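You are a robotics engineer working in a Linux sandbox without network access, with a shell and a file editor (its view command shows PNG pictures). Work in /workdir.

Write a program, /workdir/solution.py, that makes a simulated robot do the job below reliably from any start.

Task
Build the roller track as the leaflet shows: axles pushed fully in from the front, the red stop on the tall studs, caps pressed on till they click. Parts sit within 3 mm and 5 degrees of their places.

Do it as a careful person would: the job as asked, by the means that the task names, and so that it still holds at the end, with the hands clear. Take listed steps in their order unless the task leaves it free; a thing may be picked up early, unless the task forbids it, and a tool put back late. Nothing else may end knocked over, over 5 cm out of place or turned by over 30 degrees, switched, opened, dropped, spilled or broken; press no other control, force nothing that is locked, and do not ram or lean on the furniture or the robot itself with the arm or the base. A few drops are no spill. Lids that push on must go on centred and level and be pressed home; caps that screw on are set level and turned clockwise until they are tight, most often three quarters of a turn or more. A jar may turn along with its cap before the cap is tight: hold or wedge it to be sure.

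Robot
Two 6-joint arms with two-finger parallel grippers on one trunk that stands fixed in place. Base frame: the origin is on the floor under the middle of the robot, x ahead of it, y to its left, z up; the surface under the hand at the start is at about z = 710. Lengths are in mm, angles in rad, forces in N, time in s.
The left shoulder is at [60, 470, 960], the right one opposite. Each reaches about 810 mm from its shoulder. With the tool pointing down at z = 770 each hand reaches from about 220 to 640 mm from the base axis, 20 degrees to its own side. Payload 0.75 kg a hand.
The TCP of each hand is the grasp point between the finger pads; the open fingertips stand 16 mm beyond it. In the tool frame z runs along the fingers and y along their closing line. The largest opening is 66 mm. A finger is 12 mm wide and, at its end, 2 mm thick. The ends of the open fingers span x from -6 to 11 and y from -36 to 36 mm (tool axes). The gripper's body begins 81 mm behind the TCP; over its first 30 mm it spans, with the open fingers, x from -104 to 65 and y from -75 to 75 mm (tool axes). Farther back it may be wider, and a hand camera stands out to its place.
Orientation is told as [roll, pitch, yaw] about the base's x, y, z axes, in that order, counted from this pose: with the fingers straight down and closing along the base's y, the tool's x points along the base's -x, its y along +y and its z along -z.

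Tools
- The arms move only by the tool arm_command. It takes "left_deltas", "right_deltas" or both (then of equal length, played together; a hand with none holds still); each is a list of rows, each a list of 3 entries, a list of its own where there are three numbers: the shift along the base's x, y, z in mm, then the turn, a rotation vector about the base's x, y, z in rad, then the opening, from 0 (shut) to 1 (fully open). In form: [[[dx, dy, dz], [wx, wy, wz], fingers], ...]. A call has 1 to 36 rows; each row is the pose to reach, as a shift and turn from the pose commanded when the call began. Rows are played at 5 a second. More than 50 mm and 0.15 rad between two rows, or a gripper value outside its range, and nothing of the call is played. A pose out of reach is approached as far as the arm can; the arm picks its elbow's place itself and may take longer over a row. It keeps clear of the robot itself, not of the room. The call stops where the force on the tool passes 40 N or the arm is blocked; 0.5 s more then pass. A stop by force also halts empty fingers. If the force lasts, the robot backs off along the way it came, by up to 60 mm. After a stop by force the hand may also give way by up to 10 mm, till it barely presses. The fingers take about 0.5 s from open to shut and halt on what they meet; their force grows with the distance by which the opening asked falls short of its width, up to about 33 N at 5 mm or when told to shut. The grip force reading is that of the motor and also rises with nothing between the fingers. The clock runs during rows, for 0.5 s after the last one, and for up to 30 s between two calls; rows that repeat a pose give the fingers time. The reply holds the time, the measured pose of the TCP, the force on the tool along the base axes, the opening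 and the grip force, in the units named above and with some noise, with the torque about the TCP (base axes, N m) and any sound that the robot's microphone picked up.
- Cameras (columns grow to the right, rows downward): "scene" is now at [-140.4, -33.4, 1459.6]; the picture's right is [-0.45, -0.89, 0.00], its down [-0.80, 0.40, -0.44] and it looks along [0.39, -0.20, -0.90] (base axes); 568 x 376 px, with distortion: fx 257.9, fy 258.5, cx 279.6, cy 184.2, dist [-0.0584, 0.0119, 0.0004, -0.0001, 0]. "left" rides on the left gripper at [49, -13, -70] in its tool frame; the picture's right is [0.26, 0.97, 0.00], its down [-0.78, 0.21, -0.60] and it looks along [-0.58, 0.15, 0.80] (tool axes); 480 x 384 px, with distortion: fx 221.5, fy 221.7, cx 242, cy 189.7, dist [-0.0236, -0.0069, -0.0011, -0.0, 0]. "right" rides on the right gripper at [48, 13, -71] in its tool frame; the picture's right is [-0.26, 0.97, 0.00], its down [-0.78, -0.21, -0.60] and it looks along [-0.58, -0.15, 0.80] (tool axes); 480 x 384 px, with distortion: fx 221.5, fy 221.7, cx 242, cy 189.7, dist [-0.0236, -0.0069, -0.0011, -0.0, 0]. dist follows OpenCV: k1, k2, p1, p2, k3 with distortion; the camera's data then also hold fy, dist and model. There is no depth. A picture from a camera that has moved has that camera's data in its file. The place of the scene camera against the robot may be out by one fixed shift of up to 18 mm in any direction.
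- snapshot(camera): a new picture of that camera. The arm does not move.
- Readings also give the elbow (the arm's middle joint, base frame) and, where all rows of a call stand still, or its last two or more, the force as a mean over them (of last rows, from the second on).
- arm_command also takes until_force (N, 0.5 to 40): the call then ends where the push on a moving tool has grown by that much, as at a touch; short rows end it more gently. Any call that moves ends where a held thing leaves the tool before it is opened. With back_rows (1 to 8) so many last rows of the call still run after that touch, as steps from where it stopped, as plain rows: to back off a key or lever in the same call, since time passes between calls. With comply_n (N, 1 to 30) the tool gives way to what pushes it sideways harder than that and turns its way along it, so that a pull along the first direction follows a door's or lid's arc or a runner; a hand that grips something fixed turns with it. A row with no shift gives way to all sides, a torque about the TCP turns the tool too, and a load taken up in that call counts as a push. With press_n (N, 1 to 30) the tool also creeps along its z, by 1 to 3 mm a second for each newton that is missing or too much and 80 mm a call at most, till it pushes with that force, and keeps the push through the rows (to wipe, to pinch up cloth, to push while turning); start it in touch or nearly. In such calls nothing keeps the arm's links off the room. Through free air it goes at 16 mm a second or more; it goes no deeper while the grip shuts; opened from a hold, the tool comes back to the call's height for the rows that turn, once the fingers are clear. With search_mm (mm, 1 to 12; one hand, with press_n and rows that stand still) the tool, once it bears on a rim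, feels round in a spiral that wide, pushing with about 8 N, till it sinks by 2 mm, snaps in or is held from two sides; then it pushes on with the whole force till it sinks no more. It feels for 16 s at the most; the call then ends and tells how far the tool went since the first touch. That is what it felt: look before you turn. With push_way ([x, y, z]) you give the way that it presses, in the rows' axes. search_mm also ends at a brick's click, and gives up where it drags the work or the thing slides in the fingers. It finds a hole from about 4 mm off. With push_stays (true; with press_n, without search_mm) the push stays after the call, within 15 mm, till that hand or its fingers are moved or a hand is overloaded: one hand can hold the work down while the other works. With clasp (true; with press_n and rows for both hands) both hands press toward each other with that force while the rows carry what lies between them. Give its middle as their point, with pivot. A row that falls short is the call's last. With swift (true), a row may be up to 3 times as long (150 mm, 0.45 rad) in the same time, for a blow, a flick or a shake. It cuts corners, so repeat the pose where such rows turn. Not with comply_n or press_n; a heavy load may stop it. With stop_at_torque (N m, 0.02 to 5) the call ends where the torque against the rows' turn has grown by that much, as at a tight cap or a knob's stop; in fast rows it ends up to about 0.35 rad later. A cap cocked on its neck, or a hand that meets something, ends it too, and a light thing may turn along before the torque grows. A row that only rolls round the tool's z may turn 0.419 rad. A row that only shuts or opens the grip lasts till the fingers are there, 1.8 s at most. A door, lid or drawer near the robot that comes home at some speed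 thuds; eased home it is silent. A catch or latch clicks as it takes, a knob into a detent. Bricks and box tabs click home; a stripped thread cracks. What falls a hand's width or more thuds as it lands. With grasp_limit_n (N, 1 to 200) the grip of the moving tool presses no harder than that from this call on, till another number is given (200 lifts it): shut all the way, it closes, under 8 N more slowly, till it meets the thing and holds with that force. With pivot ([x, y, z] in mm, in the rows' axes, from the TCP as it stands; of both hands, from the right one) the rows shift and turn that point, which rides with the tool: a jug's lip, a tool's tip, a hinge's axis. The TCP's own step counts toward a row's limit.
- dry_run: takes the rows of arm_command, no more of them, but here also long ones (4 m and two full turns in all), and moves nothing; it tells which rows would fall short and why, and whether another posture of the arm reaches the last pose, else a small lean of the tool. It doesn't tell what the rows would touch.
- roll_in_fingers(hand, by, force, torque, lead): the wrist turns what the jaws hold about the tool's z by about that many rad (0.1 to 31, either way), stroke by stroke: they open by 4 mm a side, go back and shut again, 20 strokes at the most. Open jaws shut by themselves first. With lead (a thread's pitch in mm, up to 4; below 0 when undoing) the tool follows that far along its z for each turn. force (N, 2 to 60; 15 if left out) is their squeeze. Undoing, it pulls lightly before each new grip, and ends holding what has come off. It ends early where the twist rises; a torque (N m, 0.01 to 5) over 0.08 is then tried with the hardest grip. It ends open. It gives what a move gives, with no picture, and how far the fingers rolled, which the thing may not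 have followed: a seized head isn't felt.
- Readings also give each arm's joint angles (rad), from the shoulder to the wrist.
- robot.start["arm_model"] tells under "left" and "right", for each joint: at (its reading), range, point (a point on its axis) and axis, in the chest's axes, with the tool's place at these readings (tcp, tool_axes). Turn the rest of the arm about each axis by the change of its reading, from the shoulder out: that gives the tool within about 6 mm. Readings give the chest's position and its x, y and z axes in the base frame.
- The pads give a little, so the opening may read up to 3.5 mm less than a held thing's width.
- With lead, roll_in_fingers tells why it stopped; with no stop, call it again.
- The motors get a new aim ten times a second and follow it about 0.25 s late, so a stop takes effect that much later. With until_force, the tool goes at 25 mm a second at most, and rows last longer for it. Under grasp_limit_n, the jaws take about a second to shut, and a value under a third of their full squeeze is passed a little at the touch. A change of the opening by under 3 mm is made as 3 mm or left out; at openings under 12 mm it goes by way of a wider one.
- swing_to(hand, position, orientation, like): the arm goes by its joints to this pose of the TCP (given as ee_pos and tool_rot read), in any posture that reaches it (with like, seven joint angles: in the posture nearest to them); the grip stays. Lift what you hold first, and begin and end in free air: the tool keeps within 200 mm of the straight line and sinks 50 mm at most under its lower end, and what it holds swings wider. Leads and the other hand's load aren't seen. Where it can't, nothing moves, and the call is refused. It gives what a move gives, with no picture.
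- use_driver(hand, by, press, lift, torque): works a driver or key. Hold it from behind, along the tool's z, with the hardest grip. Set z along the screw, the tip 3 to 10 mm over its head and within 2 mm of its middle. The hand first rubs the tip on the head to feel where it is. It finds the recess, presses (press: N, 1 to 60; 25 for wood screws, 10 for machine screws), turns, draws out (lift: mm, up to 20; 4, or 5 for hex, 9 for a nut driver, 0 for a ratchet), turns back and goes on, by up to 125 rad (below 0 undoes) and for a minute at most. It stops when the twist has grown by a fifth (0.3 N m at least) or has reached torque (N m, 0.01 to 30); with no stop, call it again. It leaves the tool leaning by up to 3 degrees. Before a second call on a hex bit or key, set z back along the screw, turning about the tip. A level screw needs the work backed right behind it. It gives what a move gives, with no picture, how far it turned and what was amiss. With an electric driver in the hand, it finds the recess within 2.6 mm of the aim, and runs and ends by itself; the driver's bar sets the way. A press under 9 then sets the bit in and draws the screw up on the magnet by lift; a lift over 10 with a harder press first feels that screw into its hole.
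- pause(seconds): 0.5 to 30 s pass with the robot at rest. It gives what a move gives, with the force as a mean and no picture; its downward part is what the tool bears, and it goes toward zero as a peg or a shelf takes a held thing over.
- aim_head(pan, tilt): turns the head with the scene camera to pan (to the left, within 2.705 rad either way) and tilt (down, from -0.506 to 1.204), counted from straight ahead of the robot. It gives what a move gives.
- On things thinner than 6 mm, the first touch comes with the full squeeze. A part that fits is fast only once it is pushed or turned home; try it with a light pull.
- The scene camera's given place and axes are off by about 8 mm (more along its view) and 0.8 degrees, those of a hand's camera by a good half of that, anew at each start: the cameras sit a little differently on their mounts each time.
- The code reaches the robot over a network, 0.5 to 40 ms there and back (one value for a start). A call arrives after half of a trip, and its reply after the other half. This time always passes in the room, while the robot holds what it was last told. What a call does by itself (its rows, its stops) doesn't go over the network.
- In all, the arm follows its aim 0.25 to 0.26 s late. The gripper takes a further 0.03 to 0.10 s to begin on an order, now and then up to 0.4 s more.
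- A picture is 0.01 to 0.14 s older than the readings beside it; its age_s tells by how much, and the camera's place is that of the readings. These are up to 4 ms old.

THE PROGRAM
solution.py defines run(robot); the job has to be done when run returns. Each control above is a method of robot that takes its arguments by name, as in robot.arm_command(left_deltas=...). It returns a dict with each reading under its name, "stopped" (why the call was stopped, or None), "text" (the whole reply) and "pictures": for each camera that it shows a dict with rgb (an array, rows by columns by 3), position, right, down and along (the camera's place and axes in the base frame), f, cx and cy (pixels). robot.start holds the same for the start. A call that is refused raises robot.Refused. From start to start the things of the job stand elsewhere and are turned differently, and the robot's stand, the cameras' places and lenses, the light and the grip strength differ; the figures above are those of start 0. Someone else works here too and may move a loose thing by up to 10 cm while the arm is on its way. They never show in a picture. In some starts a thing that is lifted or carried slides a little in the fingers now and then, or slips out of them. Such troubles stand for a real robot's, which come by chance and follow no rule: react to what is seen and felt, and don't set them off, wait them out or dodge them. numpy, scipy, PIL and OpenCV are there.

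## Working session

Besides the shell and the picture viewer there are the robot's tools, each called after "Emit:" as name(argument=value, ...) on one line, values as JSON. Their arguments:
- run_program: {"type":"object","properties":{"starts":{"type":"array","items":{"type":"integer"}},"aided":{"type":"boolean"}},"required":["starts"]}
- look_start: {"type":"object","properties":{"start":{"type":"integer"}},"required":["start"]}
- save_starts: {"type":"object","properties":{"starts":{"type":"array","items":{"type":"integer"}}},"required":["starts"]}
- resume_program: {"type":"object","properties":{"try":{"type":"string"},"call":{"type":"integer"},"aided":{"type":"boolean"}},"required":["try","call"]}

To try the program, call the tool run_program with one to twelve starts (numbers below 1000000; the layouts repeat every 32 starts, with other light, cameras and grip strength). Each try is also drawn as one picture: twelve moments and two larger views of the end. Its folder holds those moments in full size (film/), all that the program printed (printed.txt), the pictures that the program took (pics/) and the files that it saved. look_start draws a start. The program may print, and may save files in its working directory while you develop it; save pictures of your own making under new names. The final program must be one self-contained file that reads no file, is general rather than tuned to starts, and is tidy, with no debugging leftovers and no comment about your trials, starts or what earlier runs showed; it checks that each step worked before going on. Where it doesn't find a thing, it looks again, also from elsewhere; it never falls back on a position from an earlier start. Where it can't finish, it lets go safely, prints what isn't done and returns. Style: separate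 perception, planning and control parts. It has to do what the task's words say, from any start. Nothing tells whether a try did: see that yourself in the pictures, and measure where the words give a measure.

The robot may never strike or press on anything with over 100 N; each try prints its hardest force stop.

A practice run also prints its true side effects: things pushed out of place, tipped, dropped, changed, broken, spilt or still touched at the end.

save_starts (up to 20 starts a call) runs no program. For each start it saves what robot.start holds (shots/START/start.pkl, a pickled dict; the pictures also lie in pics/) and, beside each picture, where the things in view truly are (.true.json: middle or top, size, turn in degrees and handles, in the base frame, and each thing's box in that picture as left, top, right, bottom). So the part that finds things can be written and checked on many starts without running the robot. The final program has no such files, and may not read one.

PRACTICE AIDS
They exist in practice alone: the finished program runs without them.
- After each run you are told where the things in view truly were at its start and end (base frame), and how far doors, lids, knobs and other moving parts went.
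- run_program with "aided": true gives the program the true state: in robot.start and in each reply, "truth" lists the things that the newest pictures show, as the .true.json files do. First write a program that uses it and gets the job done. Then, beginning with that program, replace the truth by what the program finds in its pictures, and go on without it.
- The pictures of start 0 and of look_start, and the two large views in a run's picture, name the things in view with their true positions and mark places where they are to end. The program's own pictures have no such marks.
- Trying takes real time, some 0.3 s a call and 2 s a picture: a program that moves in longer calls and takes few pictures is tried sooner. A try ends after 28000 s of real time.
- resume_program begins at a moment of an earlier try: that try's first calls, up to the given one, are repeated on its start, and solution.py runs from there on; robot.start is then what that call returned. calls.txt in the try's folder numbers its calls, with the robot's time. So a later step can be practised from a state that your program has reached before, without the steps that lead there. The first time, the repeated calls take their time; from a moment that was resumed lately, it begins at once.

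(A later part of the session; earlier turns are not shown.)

Emit:
run_program(starts=[12,0,10,2], aided=true)

```text
start 12: the program ran to its end; ended at 650 s after 725 calls; force stops 0; side effects: rt axle0 is still touched; picture: runs/013_start12/film.png
truly, at the start (base frame, mm): blue side rail middle [308.0, -155.0, 743.0], turned -90.0 degrees; blue side rail middle [356.0, -155.0, 743.0], turned -90.0 degrees; orange roller middle [339.0, 161.0, 737.0], turned -90.0 degrees; headed axle middle [354.0, -370.0, 734.0], turned -90.0 degrees; orange roller middle [339.0, 103.0, 737.0], turned -90.0 degrees; headed axle middle [354.0, -420.0, 734.0], turned -90.0 degrees; orange roller middle [339.0, 45.0, 737.0], turned -90.0 degrees; headed axle middle [354.0, -470.0, 734.0], turned -90.0 degrees; orange roller middle [451.0, 161.0, 737.0], turned -90.0 degrees; headed axle middle [506.0, -370.0, 734.0], turned -90.0 degrees; orange roller middle [451.0, 103.0, 737.0], turned -90.0 degrees; headed axle middle [506.0, -420.0, 734.0], turned -90.0 degrees; orange roller middle [451.0, 45.0, 737.0], turned -90.0 degrees; headed axle middle [506.0, -470.0, 734.0], turned -90.0 degrees; red end stop middle [571.0, -155.0, 733.0], turned -90.0 degrees; yellow stud cap middle [549.0, 165.0, 730.0], turned -90.0 degrees
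truly, at the end (base frame, mm): blue side rail middle [526.0, -154.0, 755.0], turned 93.0 degrees; blue side rail middle [429.0, -160.0, 755.0], turned -87.0 degrees; orange roller middle [479.0, -177.0, 763.0], turned -86.0 degrees; headed axle middle [355.0, -370.0, 759.0], turned -90.0 degrees; orange roller middle [480.0, -219.0, 763.0], turned -87.0 degrees; headed axle middle [354.0, -420.0, 734.0], turned -90.0 degrees; orange roller middle [482.0, -262.0, 763.0], turned -86.0 degrees; headed axle middle [354.0, -470.0, 734.0], turned -90.0 degrees; orange roller middle [476.0, -136.0, 763.0], turned -87.0 degrees; headed axle middle [366.0, -219.0, 746.0], turned -101.0 degrees; orange roller middle [474.0, -93.0, 762.0], turned -87.0 degrees; headed axle middle [455.0, -179.0, 763.0], turned -86.0 degrees; orange roller middle [472.0, -53.0, 763.0], turned -87.0 degrees; headed axle middle [460.0, -263.0, 763.0], turned -86.0 degrees; red end stop middle [572.0, -155.0, 733.0], turned -90.0 degrees; yellow stud cap middle [549.0, 165.0, 730.0], turned -90.0 degrees
                   ~~~~~~~~~~~~~~~^^^^
  File "/workdir/src/l_job.py", line 129, in axle
    part = self.place(AXLE, Seat(shifted(home, -48 * X), (67,), X))
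  File "/workdir/src/l_job.py", line 113, in place
    goal = self.insert(arm, seat)
  File "/workdir/src/l_job.py", line 28, in insert
    self.make_room(arm, [tool(0), tool(seat.stroke)])
                         ~~~~^^^
  File "/workdir/src/l_job.py", line 21, in tool
    return shifted(goal, -before * way) @ inv(part.local)
           ~~~~~~~^^^^^^^^^^^^^^^^^^^^^
  File "/workdir/src/a_math.py", line 54, in shifted
    return pose(t[:3, 3] + shift, t[:3, :3])
                ~^^^^^^^
TypeError: 'NoneType' object is not subscriptable

start 0: the program ran to its end; ended at 245 s after 278 calls; force stops 0; side effects: none; picture: runs/013_start0/film.png
truly, at the start (base frame, mm): blue side rail middle [308.0, -255.0, 743.0], turned -90.0 degrees; blue side rail middle [356.0, -255.0, 743.0], turned -90.0 degrees; orange roller middle [339.0, 61.0, 737.0], turned -90.0 degrees; headed axle middle [354.0, -470.0, 734.0], turned -90.0 degrees; orange roller middle [339.0, 3.0, 737.0], turned -90.0 degrees; headed axle middle [354.0, -520.0, 734.0], turned -90.0 degrees; orange roller middle [338.0, -55.0, 737.0], turned -90.0 degrees; headed axle middle [354.0, -570.0, 734.0], turned -90.0 degrees; orange roller middle [451.0, 61.0, 737.0], turned -90.0 degrees; headed axle middle [506.0, -470.0, 734.0], turned -90.0 degrees; orange roller middle [451.0, 3.0, 737.0], turned -90.0 degrees; headed axle middle [506.0, -520.0, 734.0], turned -90.0 degrees; orange roller middle [450.0, -55.0, 737.0], turned -90.0 degrees; headed axle middle [506.0, -570.0, 734.0], turned -90.0 degrees; red end stop middle [571.0, -255.0, 733.0], turned -90.0 degrees; yellow stud cap middle [549.0, 65.0, 730.0], turned -90.0 degrees
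truly, at the end (base frame, mm): blue side rail middle [421.0, -256.0, 755.0], turned -90.0 degrees; blue side rail middle [517.0, -256.0, 755.0], turned -90.0 degrees; orange roller middle [339.0, 61.0, 737.0], turned -90.0 degrees; headed axle middle [354.0, -470.0, 734.0], turned -90.0 degrees; orange roller middle [468.0, -319.0, 762.0], turned -90.0 degrees; headed axle middle [354.0, -520.0, 734.0], turned -90.0 degrees; orange roller middle [469.0, -359.0, 763.0], turned -90.0 degrees; headed axle middle [354.0, -570.0, 734.0], turned -90.0 degrees; orange roller middle [451.0, 61.0, 737.0], turned -90.0 degrees; headed axle middle [506.0, -470.0, 734.0], turned -90.0 degrees; orange roller middle [451.0, 3.0, 737.0], turned -90.0 degrees; headed axle middle [506.0, -520.0, 734.0], turned -90.0 degrees; orange roller middle [467.0, -277.0, 776.0], turned -89.0 degrees; headed axle middle [506.0, -570.0, 734.0], turned -90.0 degrees; red end stop middle [571.0, -255.0, 733.0], turned -90.0 degrees; yellow stud cap middle [549.0, 65.0, 730.0], turned -90.0 degrees
ess_time()-t,*a,**k);return r
                            ~^^^^^^^^^^
  File "/workdir/src/j_arm.py", line 54, in follow
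    done = self.play(aims)
  File "/workdir/src/j_arm.py", line 40, in play
    self.take(self.robot.arm_command(**{self.hand.side + "_deltas": rows}, **options))
              ~~~~~~~~~~~~~~~~~~~~~~^^^^^^^^^^^^^^^^^^^^^^^^^^^^^^^^^^^^^^^^^^^^^^^^^
  File "/workdir/dev/harness.py", line 19, in call
    r=f(**k);STATE['n']+=1
           ~~~~~~~~~~~~^^
Refused: row 1 steps farther than a row can; nothing moved

start 10: the program ran to its end; ended at 477 s after 527 calls; force stops 0; side effects: rt axle5 is still touched; picture: runs/013_start10/film.png
truly, at the start (base frame, mm): blue side rail middle [308.0, -55.0, 743.0], turned -90.0 degrees; blue side rail middle [356.0, -55.0, 743.0], turned -90.0 degrees; orange roller middle [339.0, 261.0, 737.0], turned -90.0 degrees; headed axle middle [354.0, -270.0, 734.0], turned -90.0 degrees; orange roller middle [339.0, 203.0, 737.0], turned -90.0 degrees; headed axle middle [354.0, -320.0, 734.0], turned -90.0 degrees; orange roller middle [339.0, 145.0, 737.0], turned -90.0 degrees; headed axle middle [354.0, -370.0, 734.0], turned -90.0 degrees; orange roller middle [451.0, 261.0, 737.0], turned -90.0 degrees; headed axle middle [506.0, -270.0, 734.0], turned -90.0 degrees; orange roller middle [451.0, 203.0, 737.0], turned -90.0 degrees; headed axle middle [506.0, -320.0, 734.0], turned -90.0 degrees; orange roller middle [451.0, 145.0, 737.0], turned -90.0 degrees; headed axle middle [506.0, -370.0, 734.0], turned -90.0 degrees; red end stop middle [571.0, -55.0, 733.0], turned -90.0 degrees; yellow stud cap middle [549.0, 265.0, 730.0], turned -90.0 degrees
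truly, at the end (base frame, mm): blue side rail middle [517.0, -56.0, 755.0], turned -90.0 degrees; blue side rail middle [421.0, -54.0, 755.0], turned -90.0 degrees; orange roller middle [468.0, 8.0, 762.0], turned 90.0 degrees; headed axle middle [354.0, -270.0, 734.0], turned -90.0 degrees; orange roller middle [469.0, -35.0, 763.0], turned -90.0 degrees; headed axle middle [354.0, -320.0, 734.0], turned -90.0 degrees; orange roller middle [468.0, -75.0, 763.0], turned -90.0 degrees; headed axle middle [354.0, -370.0, 734.0], turned -90.0 degrees; orange roller middle [469.0, -160.0, 762.0], turned -90.0 degrees; headed axle middle [506.0, -270.0, 734.0], turned -90.0 degrees; orange roller middle [469.0, -119.0, 762.0], turned -90.0 degrees; headed axle middle [506.0, -320.0, 734.0], turned -90.0 degrees; orange roller middle [468.0, 50.0, 762.0], turned -90.0 degrees; headed axle middle [351.0, -157.0, 765.0], turned -89.0 degrees; red end stop middle [572.0, -55.0, 733.0], turned -90.0 degrees; yellow stud cap middle [549.0, 265.0, 730.0], turned -90.0 degrees
    try: f(Spy(robot))
         ~^^^^^^^^^^^^
  File "solution.py", line 4, in <lambda>
    def run(robot): main(robot,lambda r:steps(r,Job))
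                                        ~~~~~^^^^^^^
  File "/workdir/dev/harness.py", line 94, in steps
    say('=== step',k,name,a);getattr(w,name)(*a)
                             ~~~~~~~~~~~~~~~^^^^
  File "/workdir/src/l_job.py", line 129, in axle
    part = self.place(AXLE, Seat(shifted(home, -48 * X), (67,), X))
  File "/workdir/src/l_job.py", line 113, in place
    goal = self.insert(arm, seat)
  File "/workdir/src/l_job.py", line 42, in insert
    raise Trouble(f"the {part.kind.name} would not go in")
g_scene.Trouble: the axle would not go in

start 2: the program ran to its end; ended at 439 s after 447 calls; force stops 0; side effects: none; picture: runs/013_start2/film.png
truly, at the start (base frame, mm): blue side rail middle [258.0, -255.0, 743.0], turned -90.0 degrees; blue side rail middle [306.0, -255.0, 743.0], turned -90.0 degrees; orange roller middle [289.0, 61.0, 737.0], turned -90.0 degrees; headed axle middle [304.0, -470.0, 734.0], turned -90.0 degrees; orange roller middle [289.0, 3.0, 737.0], turned -90.0 degrees; headed axle middle [304.0, -520.0, 734.0], turned -90.0 degrees; orange roller middle [288.0, -55.0, 737.0], turned -90.0 degrees; headed axle middle [304.0, -570.0, 734.0], turned -90.0 degrees; orange roller middle [401.0, 61.0, 737.0], turned -90.0 degrees; headed axle middle [456.0, -470.0, 734.0], turned -90.0 degrees; orange roller middle [401.0, 3.0, 737.0], turned -90.0 degrees; headed axle middle [456.0, -520.0, 734.0], turned -90.0 degrees; orange roller middle [400.0, -55.0, 737.0], turned -90.0 degrees; headed axle middle [456.0, -570.0, 734.0], turned -90.0 degrees; red end stop middle [521.0, -255.0, 733.0], turned -90.0 degrees; yellow stud cap middle [492.0, 81.0, 730.0], turned 31.0 degrees
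truly, at the end (base frame, mm): blue side rail middle [371.0, -255.0, 755.0], turned -90.0 degrees; blue side rail middle [467.0, -256.0, 755.0], turned -90.0 degrees; orange roller middle [418.0, -233.0, 762.0], turned -91.0 degrees; headed axle middle [304.0, -469.0, 734.0], turned -90.0 degrees; orange roller middle [418.0, -318.0, 762.0], turned -90.0 degrees; headed axle middle [304.0, -519.0, 734.0], turned -90.0 degrees; orange roller middle [420.0, -360.0, 763.0], turned -90.0 degrees; headed axle middle [304.0, -569.0, 734.0], turned -90.0 degrees; orange roller middle [419.0, -151.0, 762.0], turned -90.0 degrees; headed axle middle [366.0, -360.0, 764.0], turned -90.0 degrees; orange roller middle [419.0, -193.0, 762.0], turned -90.0 degrees; headed axle middle [456.0, -520.0, 734.0], turned -90.0 degrees; orange roller middle [418.0, -277.0, 763.0], turned -90.0 degrees; headed axle middle [456.0, -570.0, 734.0], turned -90.0 degrees; red end stop middle [521.0, -255.0, 733.0], turned -90.0 degrees; roller track board middle [376.0, -255.0, 722.0], turned -90.0 degrees
s.py", line 70, in main
    try: f(Spy(robot))
         ~^^^^^^^^^^^^
  File "solution.py", line 4, in <lambda>
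    def run(robot): main(robot,lambda r:steps(r,Job))
                                        ~~~~~^^^^^^^
  File "/workdir/dev/harness.py", line 94, in steps
    say('=== step',k,name,a);getattr(w,name)(*a)
                             ~~~~~~~~~~~~~~~^^^^
  File "/workdir/src/l_job.py", line 130, in axle
    self.press(part, home, -63.5 * X, X, (5, 10))
    ~~~~~~~~~~^^^^^^^^^^^^^^^^^^^^^^^^^^^^^^^^^^^
  File "/workdir/src/l_job.py", line 57, in press
    arm = self.arms[self.scene.hands.index(hand)]
                    ~~~~~~~~~~~~~~~~~~~~~~^^^^^^
ValueError: None is not in list
```

```bash
cd /workdir; wc -l src/*.py dev/*.py; ls runs | tail -8
```

```text
   64 src/a_math.py
  108 src/b_solids.py
   87 src/c_model.py
  325 src/d_vision.py
   77 src/e_chain.py
   72 src/f_hand.py
  216 src/g_scene.py
  111 src/h_space.py
  134 src/i_plan.py
   79 src/j_arm.py
  126 src/k_robot.py
  143 src/l_job.py
   97 dev/harness.py
   34 dev/kin0.py
   17 dev/viz.py
 1690 total
010_start12
011_start0
011_start12
012_start12
013_start0
013_start10
013_start12
013_start2
```

```bash
cd /workdir; cat src/a_math.py src/b_solids.py src/c_model.py
```

```text
from collections import namedtuple
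from itertools import product, takewhile

import cv2
import numpy as np
from scipy.linalg import block_diag
from scipy.spatial import ConvexHull, cKDTree
from scipy.spatial.transform import Rotation

cv2.setNumThreads(1)
X, Y, Z = np.eye(3)
DEG = np.pi / 180


def norm(v):
    return float(np.linalg.norm(v))


def unit(v):
    return np.asarray(v, float) / norm(v)


def rot(w):
    """Rotation matrix of a rotation vector."""
    return cv2.Rodrigues(np.asarray(w, float))[0]


def rotvec(r):
    return Rotation.from_matrix(r).as_rotvec()


def pose(p=(0, 0, 0), r=None):
    t = np.eye(4)
    t[:3, 3] = p
    if r is not None:
        t[:3, :3] = r
    return t


def inv(t):
    return pose(-t[:3, 3] @ t[:3, :3], t[:3, :3].T)


def apply(t, points):
    return np.asarray(points, float) @ t[:3, :3].T + t[:3, 3]


def nudged(t, step):
    """The pose shifted by step[:3] and turned about its own origin by step[3:], in its parent's axes."""
    return pose(t[:3, 3] + step[:3], rot(step[3:]) @ t[:3, :3])


def shifted(t, shift):
    return pose(t[:3, 3] + shift, t[:3, :3])


def gap(goal, t):
    """The step for which nudged(t, step) is the goal."""
    return np.r_[goal[:3, 3] - t[:3, 3], rotvec(goal[:3, :3] @ t[:3, :3].T)]


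def spread(mm, deg):
    """Covariance of a pose from its standard deviations."""
    return np.diag(np.r_[np.ones(3) * mm, np.ones(3) * deg * DEG] ** 2)
from a_math import *


class Solid:
    """A convex piece of one colour, with points sampled along its edges."""

    def __init__(self, corners, colour, traced=True):
        self.corners = np.array(corners, float)
        self.colour, self.traced = colour, traced
        hull = ConvexHull(self.corners)
        planes, face = np.unique(hull.equations.round(4) + 0.0, axis=0, return_inverse=True)
        self.normals, self.offsets = planes[:, :3], planes[:, 3]
        self.low, self.high = self.corners.min(0), self.corners.max(0)
        self.centre = (self.low + self.high) / 2
        self.radius = np.linalg.norm(self.corners - self.centre, axis=1).max()
        points, tangents, faces = [], [], []
        for i, j, k in ((i, j, k) for i, near in enumerate(hull.neighbors) for k, j in enumerate(near) if j > i):
            if self.normals[face[i]] @ self.normals[face[j]] > 0.9999:
                continue
            a, b = self.corners[np.delete(hull.simplices[i], k)]
            n = int(norm(b - a) / 1.5) + 1
            points += [a + (b - a) * (s + 0.5) / n for s in range(n)]
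            tangents += [unit(b - a)] * n
            faces += [(face[i], face[j])] * n
        self.points, self.tangents, self.faces = np.array(points), np.array(tangents), np.array(faces)
        first, second = self.normals[self.faces[:, 0]], self.normals[self.faces[:, 1]]
        self.outward = first + second
        self.sharp = (first * second).sum(1) < 0.3

    def outline(self, eye):
        """Indices of the edge points seen from the eye, and which of them are creases."""
        facing = (self.normals @ eye + self.offsets > 0)[self.faces]
        crease = facing.all(1) & self.sharp
        seen = np.flatnonzero((facing[:, 0] != facing[:, 1]) | crease)
        return seen, crease[seen]

    def hit(self, eye, rays):
        """Indices of the unit rays that come near the solid, and the distance to it along each (infinite: a miss)."""
        to_centre = self.centre - eye
        tangent = to_centre @ to_centre - self.radius ** 2
        near = np.flatnonzero(rays @ to_centre > (tangent ** 0.5 if tangent > 0 else -np.inf))
        if not len(near):
            return near, near
        slope = self.normals @ rays[near].T
        t = -(self.normals @ eye + self.offsets)[:, None] / np.where(np.abs(slope) < 1e-9, 1e-9, slope)
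        enter, leave = np.where(slope < 0, t, -np.inf).max(0), np.where(slope >= 0, t, np.inf).min(0)
        return near, np.where((enter < leave) & (enter > 0), enter, np.inf)

    def clearance(self, points):
        """How far each point lies outside the solid, at the least; negative inside."""
        beyond = np.linalg.norm(points - np.clip(points, self.low, self.high), axis=1)
        return np.maximum((points @ self.normals.T + self.offsets).max(1), np.where(beyond > 0, beyond, -np.inf))

    def skin(self, spacing):
        """Points spread over the surface."""
        points = [self.corners]
        for a, b, c in self.corners[ConvexHull(self.corners).simplices]:
            n = int(max(norm(b - a), norm(c - a), norm(c - b)) * 3 / spacing) + 1
            u, v = np.mgrid[0:n + 1, 0:n + 1].reshape(2, -1, 1) / n
            points.append((a + u * (b - a) + v * (c - a))[(u + v)[:, 0] <= 1])
        points = np.vstack(points)
        outermost = points[np.argsort(-np.linalg.norm(points - self.corners.mean(0), axis=1))]
        return outermost[np.unique(outermost // spacing, axis=0, return_index=True)[1]]

    def shell(self, outward, spacing=None):
        """Points about so far outside the surface; some dozens unless their spacing is given."""
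        scale = np.maximum(1 + 2 * outward / (self.high - self.low), 0.3)
        return self.centre + (self.skin(spacing or self.radius / 8 + 4) - self.centre) * scale


def box(xs, ys, zs, colour, traced=False):
    return Solid([(x, y, z) for x in xs for y in ys for z in zs], colour, traced)


def turned(axis, profile, centre, colour, traced=True):
    """A round solid; the profile lists (place along the axis, radius)."""
    sides = 24 if max(r for _, r in profile) > 6 else 12
    u = unit(np.cross(axis, Z if abs(axis[2]) < 0.5 else X))
    angles = np.arange(sides) * 2 * np.pi / sides
    ring = (np.outer(np.cos(angles), u) + np.outer(np.sin(angles), np.cross(axis, u))) / np.sinc(1 / sides)
    return Solid(np.vstack([ring * r + axis * s for s, r in profile]) + centre, colour, traced)


def hole(normal, radius, centre):
    """The dark mouth of a hole, as a thin disc on a face."""
    return turned(normal, [(-0.05, radius), (0.05, radius)], centre, "hole")


class Frame:
    """A rigid thing. Its pose in its parent is known to within cov; with no cov it is taken as exact."""

    def __init__(self, local, cov=None, parent=None, solids=()):
        self.local, self.cov, self.parent, self.solids = local, cov, parent, solids

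    @property
    def world(self):
        return self.local if self.parent is None else self.parent.world @ self.local

    @property
    def lineage(self):
        return [self] + (self.parent.lineage if self.parent else [])

    def freedom(self):
        """The frame that this estimate places, and how a step of the estimate moves that frame."""
        return self, np.eye(6)

    def nudge(self, step):
        self.local = nudged(self.local, step)
from b_solids import *

# The kit's frame has its origin on the board under the middle of the base plate; x to the back, y to the left.
TABLE_TOP, PLATE_TOP, RAIL_TOP, STOP_TOP = -12, 12, 54, 76
STUD_X, STUD_Y, STUD_OVERHANG = 48, 143.1, 10.2
SLOTS = (np.arange(6) - 2.5) * 42
AXLE_HEIGHT = 42.2
RUNNERS = [pose((x, y, 15)) for x in (-129.5, -17.5) for y in (200, 258, 316)]
SADDLES = [pose((x, y, 12.3)) for x in (-114, 38) for y in (-215, -265, -315)]
# The fingers in the tool's frame: the x of their middle, the z of their ends, and their widest opening.
FINGER_X, FINGER_END, WIDEST = 3.5, 16, 66


def kit_solids():
    solids = [box((-204.6, 119.2), (-350, 350), (TABLE_TOP, 0), "board", True),
              box((-62, 62), (-159.5, 159.5), (0, PLATE_TOP), "plate", True)]
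    for x in (-STUD_X, STUD_X):
        for y, top in ((STUD_Y, RAIL_TOP), (-STUD_Y, STOP_TOP)):
            solids.append(turned(Z, [(PLATE_TOP, 3), (top + STUD_OVERHANG, 3)], (x, y, 0), "steel", False))
    for x in (-24, 24):
        solids.append(box((x - 2.85, x + 2.85), (-131, 131), (PLATE_TOP, 25.8), "black", True))
        for y in np.arange(-3, 4) * 42:
            solids.append(Solid([(x + a * 2.85, y + b * half, z) for a in (-1, 1) for b in (-1, 1)
                                 for half, z in ((5.05, 25.8), (5.05, 42.5), (1, 47.1))], "black"))
    for x, y, _ in (runner[:3, 3] for runner in RUNNERS):
        solids.append(box((x - 32, x + 32), (y - 13, y + 13), (0, 3.5), "wood"))
    for x, y, _ in (saddle[:3, 3] for saddle in SADDLES):
        solids += [box((x + at - 4, x + at + 4), (y - 9.5, y + 9.5), (0, 11), "wood") for at in (-35, 42)]
    return solids


def room_solids():
    """The table, the leaflet on its stand, and the back of the table, which the hands keep out of."""
    leaflet = [(x, y, z) for y in (-212, 212) for x, z in ((126, TABLE_TOP), (280, 256), (325, TABLE_TOP))]
    return [box((-400, 600), (-600, 900), (-60, TABLE_TOP), "other"), Solid(leaflet, "other", False),
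            box((150, 600), (370, 900), (TABLE_TOP, 300), "other")]


def finger_solids(side):
    """One finger, with its pad at y = 0."""
    tip = [(x, y, FINGER_END) for x in (-4.9, 4.9) for y in (0, 1.8)]
    wedge = tip + [(19.5, 5, -33.6), (15.4, 24.5, -36), (-23.3, 5, -36), (-23.3, 20, -36)]
    knuckle = [(x, y, z) for y in (-0.5, 26)
               for x, z in ((21, -34), (31, -44), (33, -55), (25, -66), (20, -85), (-20, -85), (-24, -36))]
    return [Solid(np.multiply(corners, (1, side, 1)) + FINGER_X * X, "finger", corners is wedge)
            for corners in (wedge, knuckle)]


def hand_solids():
    """The slide that carries the fingers, the motor behind it, and the bracket."""
    return [box((-30, 32), (-75, 75), (-111, -81), "other"), box((-32, 32), (-32, 32), (-200, -111), "other"),
            box((-104, -32), (-34, 34), (-155, -100), "other")]


def camera_solid():
    return box((32, 66), (-24, 24), (-98, -66), "other")


class Kind:
    """A kind of part: its shape, how it is gripped, and the points of it that have to line up with its seat."""

    def __init__(self, name, count, solids, height, width, closing, grips, depth, keys, axis=None):
        self.name, self.count, self.solids, self.axis = name, count, solids, axis
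        self.height, self.width, self.length = height, width, max((s.high - s.low).max() for s in solids)
        self.closing, self.grips, self.depth = closing, np.array(grips, float), depth
        self.keys = np.array(keys, float)
        filled = [solid for solid in solids if solid.colour != "hole"]
        self.skin = np.vstack([solid.skin(8) for solid in filled])


RAIL = Kind("rail", 2, [box((-7, 7), (-155, 155), (-21, 21), "blue", True)]
            + [hole(Z, 3.5, (0, y, 21)) for y in (-STUD_Y, STUD_Y)]
            + [hole(X, 4, (x, y, AXLE_HEIGHT - PLATE_TOP - 21)) for x in (-7, 7) for y in SLOTS],
            height=21, width=14, closing=X, grips=[(0, 0, 10)], depth=12,
            keys=[(0, -STUD_Y, -21), (0, STUD_Y, -21)])
STOP = Kind("stop", 1, [box((-10, 10), (-59, 59), (-11, 11), "red", True)]
            + [hole(Z, 3.5, (0, y, 11)) for y in (-STUD_X, STUD_X)],
            height=11, width=20, closing=X, grips=[(0, y, 3) for y in (0, -20, 20, -35, 35)], depth=8,
            keys=[(0, -STUD_X, -11), (0, STUD_X, -11)])
ROLLER = Kind("roller", 6, [turned(X, [(-40, 15), (40, 15)], (0, 0, 0), "orange")]
              + [hole(X, 4.2, (x, 0, 0)) for x in (-40, 40)],
              height=15, width=30, closing=Y, grips=[(0, 0, 0)], depth=7, keys=[(-40, 0, 0), (40, 0, 0)], axis=X)
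AXLE = Kind("axle", 6, [turned(X, [(-63.5, 8), (-51.4, 8)], (0, 0, 0), "black"),
                     turned(X, [(-51.4, 3.2), (58.5, 3.2), (63.5, 1.3)], (0, 0, 0), "steel")],
            height=6, width=6.5, closing=Y, grips=[(-14, 0, 0)], depth=6, keys=[(63.5, 0, 0), (0, 0, 0)], axis=X)
CAP = Kind("cap", 4, [turned(Z, [(-8.5, 9), (6, 9), (8.5, 6.5)], (0, 0, 0), "yellow")],
           height=8.5, width=18, closing=Y, grips=[(0, 0, 1)], depth=5, keys=[(0, 0, -8.5)], axis=Z)
```

```bash
cd /workdir; cat src/d_vision.py
```

```text
from c_model import *

BOARD_RGB = np.array([160.0, 150.0, 125.0])
# Each colour as mean and spread of (log red/green, log blue/green, log brightness), with the board as BOARD_RGB.
COLOURS = {
    "board": ((0.07, -0.17, 4.35), (0.055, 0.065, 0.55)),
    "plate": ((-0.09, 0.09, 4.15), (0.05, 0.06, 0.4)),
    "black": ((-0.02, 0.0, 3.2), (0.1, 0.12, 0.45)),
    "finger": ((0.08, -0.1, 3.3), (0.18, 0.2, 0.35)),
    "hole": ((0.0, 0.1, 2.9), (0.6, 0.6, 0.5)),
    "steel": ((0.0, 0.02, 4.65), (0.13, 0.15, 0.5)),
    "blue": ((-0.33, 0.36, 4.2), (0.16, 0.15, 0.5)),
    "orange": ((0.57, -1.0, 4.6), (0.11, 0.3, 0.4)),
    "red": ((1.15, -0.15, 4.15), (0.22, 0.13, 0.4)),
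    "yellow": ((0.15, -1.35, 4.5), (0.06, 0.25, 0.45)),
    "wood": ((0.3, -0.35, 4.1), (0.13, 0.15, 0.5)),
}
NAMES = list(COLOURS) + ["other"]
OTHER = NAMES.index("other")
MEANS, SPREADS = (np.array([c[k] for c in COLOURS.values()] + [(9, 9, 9)], np.float32) for k in (0, 1))


def likeness(rgb, colour, tolerance=1.0):
    """From 0 to 1, how well pixels suit a colour, given by its index."""
    logs = np.log(np.maximum(rgb, 0) + 8)
    features = np.stack([logs[..., 0] - logs[..., 1], logs[..., 2] - logs[..., 1], np.log(rgb.mean(-1) + 8)], -1)
    return 1 / (1 + ((((features - MEANS[colour]) / SPREADS[colour]) ** 2).sum(-1) / (3 * tolerance) ** 2) ** 3)


def camera_pose(data):
    axes = np.array([data["right"], data["down"], data["along"]]).T
    return pose(data["position"], Rotation.from_matrix(axes).as_matrix())


class Picture:
    """One picture with its lens, taken from a frame with x to the right, y down and z along the view."""

    def __init__(self, data, frame, gain=(1, 1, 1)):
        self.frame, self.gain = frame, np.array(gain, np.float32)
        self.focal = np.array([data["f"], data.get("fy", data["f"])])
        self.centre = np.array([data["cx"], data["cy"]])
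        self.dist = np.array(data.get("dist", np.zeros(5)), float)
        self.raw = np.asarray(data["rgb"], np.float32)
        self.rgb = self.raw * self.gain
        self.size = np.array(self.raw.shape[1::-1])

    @property
    def eye(self):
        return self.frame.world[:3, 3]

    def _bent(self, xy):
        k1, k2, p1, p2, k3 = self.dist
        x, y = xy[:, 0], xy[:, 1]
        r2 = np.minimum(x * x + y * y, 3.0)
        radial = 1 + r2 * (k1 + r2 * (k2 + r2 * k3))
        return np.c_[x * radial + 2 * p1 * x * y + p2 * (r2 + 2 * x * x),
                     y * radial + 2 * p2 * x * y + p1 * (r2 + 2 * y * y)]

    def project(self, points):
        """Pixels of points; those behind the camera land far outside."""
        local = apply(inv(self.frame.world), points)
        pixels = self._bent(local[:, :2] / np.maximum(local[:, 2:], 1e-3)) * self.focal + self.centre
        return np.where(local[:, 2:] > 5, np.clip(pixels, -1e4, 1e4), -1e4)

    def rays(self, pixels):
        """Unit rays through pixels."""
        bent = (np.asarray(pixels, float) - self.centre) / self.focal
        xy = bent.copy()
        for _ in range(5):
            xy += bent - self._bent(xy)
        rays = np.c_[xy, np.ones(len(xy))] @ self.frame.world[:3, :3].T
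        return rays / np.linalg.norm(rays, axis=1, keepdims=True)

    def inside(self, pixels, margin=3):
        return ((pixels >= margin) & (pixels <= self.size - 1 - margin)).all(-1)

    def sample(self, pixels):
        maps = (np.atleast_2d(pixels[..., k]).astype(np.float32) for k in (0, 1))
        values = cv2.remap(self.rgb, *maps, cv2.INTER_LINEAR, None, cv2.BORDER_REPLICATE)
        return values if pixels.ndim > 2 else values[0]

    def cast(self, pixels, bodies):
        """For each pixel: distance, body index and colour index of what the model shows there."""
        rays, eye = self.rays(pixels), self.eye
        depth, owner, colour = np.full(len(rays), np.inf), np.full(len(rays), -1), np.full(len(rays), OTHER)
        for k, body in enumerate(bodies):
            to_body = inv(body.world)
            local_eye, local_rays = apply(to_body, eye), rays @ to_body[:3, :3].T
            for solid in body.solids:
                at, distance = solid.hit(local_eye, local_rays)
                if len(at):
                    at, distance = at[distance < depth[at]], distance[distance < depth[at]]
                    depth[at], owner[at], colour[at] = distance, k, NAMES.index(solid.colour)
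        return depth, owner, colour

    def grid(self, step):
        return np.mgrid[step // 2:self.size[1]:step, step // 2:self.size[0]:step].reshape(2, -1).T[:, ::-1] * 1.0

    def balance(self, bodies):
        """Scales the colours so that the lit board looks like BOARD_RGB."""
        pixels = self.grid(8)
        seen = self.sample(pixels)[self.cast(pixels, bodies)[2] == NAMES.index("board")]
        ratio = np.log((seen[:, 0] + 8) / (seen[:, 2] + 8))
        seen = seen[(np.abs(ratio - 0.25) < 0.3) & (seen.min(1) > 35)]
        if len(seen) > 30:
            brightness = seen.mean(1)
            change = BOARD_RGB / (np.median(seen / brightness[:, None], axis=0) * np.percentile(brightness, 75))
            self.gain = (self.gain * change).astype(np.float32)
            self.rgb = self.raw * self.gain


class Marks:
    """Points that should show a colour or, with a weight below zero, should not."""

    def __init__(self, *groups):
        """Each group is (points, name of the colour, weight of the whole group)."""
        self.points = np.vstack([points for points, _, _ in groups])
        self.colours = np.concatenate([[NAMES.index(name)] * len(points) for points, name, _ in groups])
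        self.weights = np.concatenate([[weight / len(points)] * len(points) for points, _, weight in groups])

    def score(self, maps, clouds):
        return sum(colour_map.votes(clouds, self.colours) @ self.weights for colour_map in maps)

    def best_pose(self, maps, poses, cov):
        """Of the poses, the one that suits the maps best, bettered by a step within cov; and its score."""
        scores = [self.score(maps, self.points @ t[:, :3, :3].transpose(0, 2, 1) + t[:, None, :3, 3])
                  for t in np.array_split(poses, len(poses) * len(self.points) // 200000 + 1)]
        t = poses[np.concatenate(scores).argmax()]
        step, best = best_step(lambda steps: self.score(maps, moved(apply(t, self.points), steps, t[:3, 3])), cov)
        return nudged(t, step), best


class ColourMap:
    """Tells how well a picture suits coloured points, leaving out what the given bodies hide or explain."""

    STEP = 4

    def __init__(self, picture, bodies, colours, blur=0.7, tolerance=1.0):
        self.picture = picture
        shape = (picture.size[::-1] + self.STEP // 2 - 1) // self.STEP
        depth, _, shown = (v.reshape(shape) for v in picture.cast(picture.grid(self.STEP), bodies))
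        self.depth = cv2.erode(np.minimum(depth, 1e4), np.ones((2, 2)))
        shown = cv2.resize(shown.astype(np.uint8), tuple(picture.size), interpolation=cv2.INTER_NEAREST)
        self.maps = np.zeros(picture.rgb.shape[:2] + (len(NAMES),), np.float32)
        smooth = cv2.GaussianBlur(picture.rgb, (0, 0), 0.6)
        board, plate = (likeness(smooth, NAMES.index(name)) for name in ("board", "plate"))
        for colour in np.unique(colours):
            rival = {"board": 0, "blue": plate / 2}.get(NAMES[colour], board)
            suits = likeness(smooth, colour, tolerance) * (1 - rival)
            explained = cv2.dilate((shown == colour).astype(np.uint8), np.ones((3, 3))) > 0
            self.maps[..., colour] = cv2.GaussianBlur(np.where(explained, 0, 2 * suits - 1), (0, 0), blur)

    def votes(self, points, colours):
        """For points (..., 3): from -1 (another colour) over 0 (not seen) to 1 (their colour)."""
        flat = points.reshape(-1, 3)
        pixels = self.picture.project(flat)
        column, row = np.clip(pixels.round(), 0, self.picture.size - 1).astype(int).T
        depth = self.depth[np.minimum(row // self.STEP, len(self.depth) - 1),
                           np.minimum(column // self.STEP, self.depth.shape[1] - 1)]
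        seen = self.picture.inside(pixels, 0) & (np.linalg.norm(flat - self.picture.eye, axis=1) < depth + 12)
        colours = np.broadcast_to(colours, points.shape[:-1]).ravel()
        return (self.maps[row, column, colours] * seen).reshape(points.shape[:-1])


def moved(points, steps, origin):
    """The points after each of many steps, which turn about the origin."""
    turned_points = Rotation.from_rotvec(steps[:, 3:]).as_matrix() @ (points - origin).T
    return turned_points.transpose(0, 2, 1) + origin + steps[:, None, :3]


def best_step(score, cov, count=400, rounds=5):
    """The step with the highest score, sought at random in a cloud that starts as cov and shrinks."""
    random, mean = np.random.default_rng(0), np.zeros(len(cov))
    for k in range(rounds):
        steps = np.vstack([mean, random.multivariate_normal(mean, cov, count, method="eigh")])
        scores = score(steps)
        elite = steps[np.argsort(-scores)[:count // 16]]
        mean, cov = elite[:count // 50].mean(0), np.cov(elite.T) + 0.1 * cov
    return elite[0], scores.max()


def slopes(points, ways, bodies, owners, reference, estimates):
    """How far each point, fixed in its body, moves along its way against the reference per step of the estimates."""
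    lineages, columns = [body.lineage for body in bodies], []
    for frame, derivative in (estimate.freedom() for estimate in estimates):
        sign = np.array([frame in line for line in lineages], float)[owners] - (frame in reference.lineage)
        at, column = np.flatnonzero(sign), np.zeros((len(points), derivative.shape[1]))
        if len(at):
            axes = frame.parent.world[:3, :3] if frame.parent else np.eye(3)
            lever = np.cross(points[at] - frame.world[:3, 3], ways[at])
            column[at] = np.c_[ways[at] @ axes, lever @ axes] * sign[at, None] @ derivative
        columns.append(column)
    return np.hstack(columns)


class Edges:
    """Points on the outlines that the model shows in one picture, to be matched to the colour edges near them."""

    def __init__(self, picture, bodies, traced):
        self.picture, self.bodies = picture, bodies
        rows = self._outlines(traced)
        pixels = picture.project(rows[:, 3:6])
        cells = (pixels // 3) @ [1, 1000] + 1e6 * (rows[:, 12] * 16 + rows[:, 13])
        keep = np.unique(cells, return_index=True)[1]
        keep = keep[picture.inside(pixels[keep], 4)]
        rows, pixels = rows[keep], pixels[keep]
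        along = picture.project(rows[:, 3:6] + 0.2 * rows[:, 6:9]) - pixels
        normal = along[:, ::-1] * [1, -1] / np.maximum(np.linalg.norm(along, axis=1, keepdims=True), 1e-9)
        out = picture.project(rows[:, 3:6] + 0.2 * rows[:, 9:12]) - pixels
        normal *= np.where((normal * out).sum(1, keepdims=True) < 0, -1, 1)
        probes = np.vstack([pixels + step * normal for step in (-0.3, -1.8, 0.3, 1.8)])
        depth, owner, colour = (v.reshape(4, -1) for v in picture.cast(probes, bodies))
        distance, crease = np.linalg.norm(rows[:, 3:6] - picture.eye, axis=1), rows[:, 14] > 0
        good = (owner[0] == rows[:, 12]) & (colour[0] == rows[:, 13]) & (colour[1] == colour[0])
        good &= (colour[2] == colour[3]) & (depth[0] > distance - 8) & (depth[2] > distance - 8)
        shaded = np.isin(colour[0], [NAMES.index("blue"), NAMES.index("red")])
        good &= np.where(crease, (colour[2] == colour[0]) & shaded, colour[2] != colour[0])
        self.local, self.owner, self.crease = rows[good, :3], owner[0, good], crease[good]
        self.pixels, self.normal, self.found = pixels[good], normal[good], pixels[good]
        self.inner, self.outer = colour[0, good], colour[2, good]
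        self.quality, self.residual = np.ones(good.sum()), np.zeros(good.sum())

    def _outlines(self, traced):
        """One row for each point: place in its body, place, tangent, outward way, body, colour, is a crease."""
        rows = [np.zeros((0, 15))]
        for body in traced:
            t = body.world
            local_eye = apply(inv(t), self.picture.eye)
            for solid in (solid for solid in body.solids if solid.traced):
                seen, crease = solid.outline(local_eye)
                points = solid.points[seen]
                tags = np.tile([self.bodies.index(body), NAMES.index(solid.colour)], (len(seen), 1))
                rows.append(np.c_[points, apply(t, points), solid.tangents[seen] @ t[:3, :3].T,
                                  solid.outward[seen] @ t[:3, :3].T, tags, crease])
        return np.vstack(rows)

    def match(self, window):
        """Seeks, up to so many pixels across each outline, the edge with the right colours on its two sides."""
        steps = np.arange(-2 * window - 5, 2 * window + 6) / 2
        line = self.pixels[:, None] + steps[None, :, None] * self.normal[:, None]
        side = (self.normal[:, ::-1] * [0.8, -0.8])[:, None]
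        profile = sum(self.picture.sample(line + k * side) for k in (-1, 0, 1)) / 3
        inner, outer = profile[:, 1:-9], profile[:, 9:-1]
        beyond = np.where(self.outer[:, None] == OTHER, 1 - likeness(outer, self.inner[:, None]),
                          likeness(outer, self.outer[:, None]))
        suits = likeness(inner, self.inner[:, None]) * beyond
        slope = (profile[:, 6:-2] + profile[:, 5:-3] - profile[:, 3:-5] - profile[:, 2:-6]) / 3
        grey = slope.mean(-1, keepdims=True)
        slope = np.sqrt(grey[..., 0] ** 2 + 4 * ((slope - grey) ** 2).mean(-1))
        before, here, after = slope[:, :-2], slope[:, 1:-1], slope[:, 2:]
        strength = np.clip((here - 2.5) / 8, 0, 1) * ((here >= before) & (here > after)) * suits
        steps = steps[5:-5]
        score = strength * here ** 0.3 * np.exp(-0.5 * (steps / window) ** 2) * self.picture.inside(line[:, 5:-5], 2)
        at = np.arange(len(score)), score.argmax(1)
        peak = 0.25 * (after[at] - before[at]) / np.maximum(2 * here[at] - before[at] - after[at], 1e-6)
        self.found = self.pixels + (steps[at[1]] + np.clip(peak, -0.25, 0.25))[:, None] * self.normal
        self.quality = np.where(strength[at] > 0.2, strength[at], 0)
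        return self

    def weights(self):
        """What each point is worth; the points of one colour of one body share a part of their errors."""
        group = self.owner * 16 + self.inner
        count = np.bincount(group, self.quality)[group]
        vague = np.isin(self.inner, [NAMES.index(name) for name in ("board", "plate", "steel")])
        return self.quality / (0.12 + 0.003 * count) / np.where(vague, 5, 1)

    def linearised(self, estimates):
        """Updates the residuals, in pixels, and gives their derivatives by the steps of each estimate."""
        points = np.zeros((len(self.owner), 3))
        for k in np.unique(self.owner):
            points[self.owner == k] = apply(self.bodies[k].world, self.local[self.owner == k])
        self.residual = ((self.picture.project(points) - self.found) * self.normal).sum(1)
        camera = self.picture.frame.world
        local = apply(inv(camera), points)
        slope = self.normal * self.picture.focal / local[:, 2:]
        slope = np.c_[slope, -(slope * local[:, :2]).sum(1) / local[:, 2]] @ camera[:3, :3].T
        return slopes(points, slope, self.bodies, self.owner, self.picture.frame, estimates)


class Fit:
    """Moves the estimates until the outlines of the traced bodies lie on the edges of the pictures."""

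    def __init__(self, pictures, bodies, traced, estimates, windows, first_steps=None):
        self.estimates = estimates
        ends = np.cumsum([len(estimate.cov) for estimate in estimates])
        self.slices = [slice(end - len(estimate.cov), end) for estimate, end in zip(estimates, ends)]
        self.prior = block_diag(*(np.linalg.inv(estimate.cov) for estimate in estimates))
        self.total = np.zeros(ends[-1])
        self._move(np.concatenate([(first_steps or {}).get(e, np.zeros(len(e.cov))) for e in estimates]))
        for window in windows:
            self.edges = [Edges(picture, bodies, traced) for picture in pictures]
            self.edges = [edges.match(window) for edges in self.edges if len(edges.owner)]
            for scale in (window / 2, window / 3, window / 4):
                self._step(scale)

    def _move(self, step):
        self.total += step
        for estimate, at in zip(self.estimates, self.slices):
            estimate.nudge(step[at])

    def _step(self, scale):
        self.information, pull = self.prior.copy(), -self.prior @ self.total
        for edges in self.edges:
            jacobian = edges.linearised(self.estimates)
            weight = edges.weights() / (1 + (edges.residual / scale) ** 2) / max(1, scale)
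            self.information += jacobian.T @ (jacobian * weight[:, None])
            pull -= jacobian.T @ (weight * edges.residual)
        self._move(np.linalg.solve(self.information, pull))

    def accept(self):
        cov = np.linalg.inv(self.information)
        for estimate, at in zip(self.estimates, self.slices):
            estimate.cov = (cov[at, at] + cov[at, at].T) / 2

    def undo(self):
        self._move(-self.total.copy())

    def support(self, bodies, picture=None):
        """How many outline points of these bodies were expected, and the share of them that was found."""
        expected = found = 0
        for edges in (edges for edges in self.edges if picture in (None, edges.picture)):
            mine = np.array([body in bodies for body in edges.bodies])[edges.owner] & ~edges.crease
            expected += mine.sum()
            found += (mine & (edges.quality > 0) & (np.abs(edges.residual) < 1.2)).sum()
        return int(expected), found / max(expected, 1)
```

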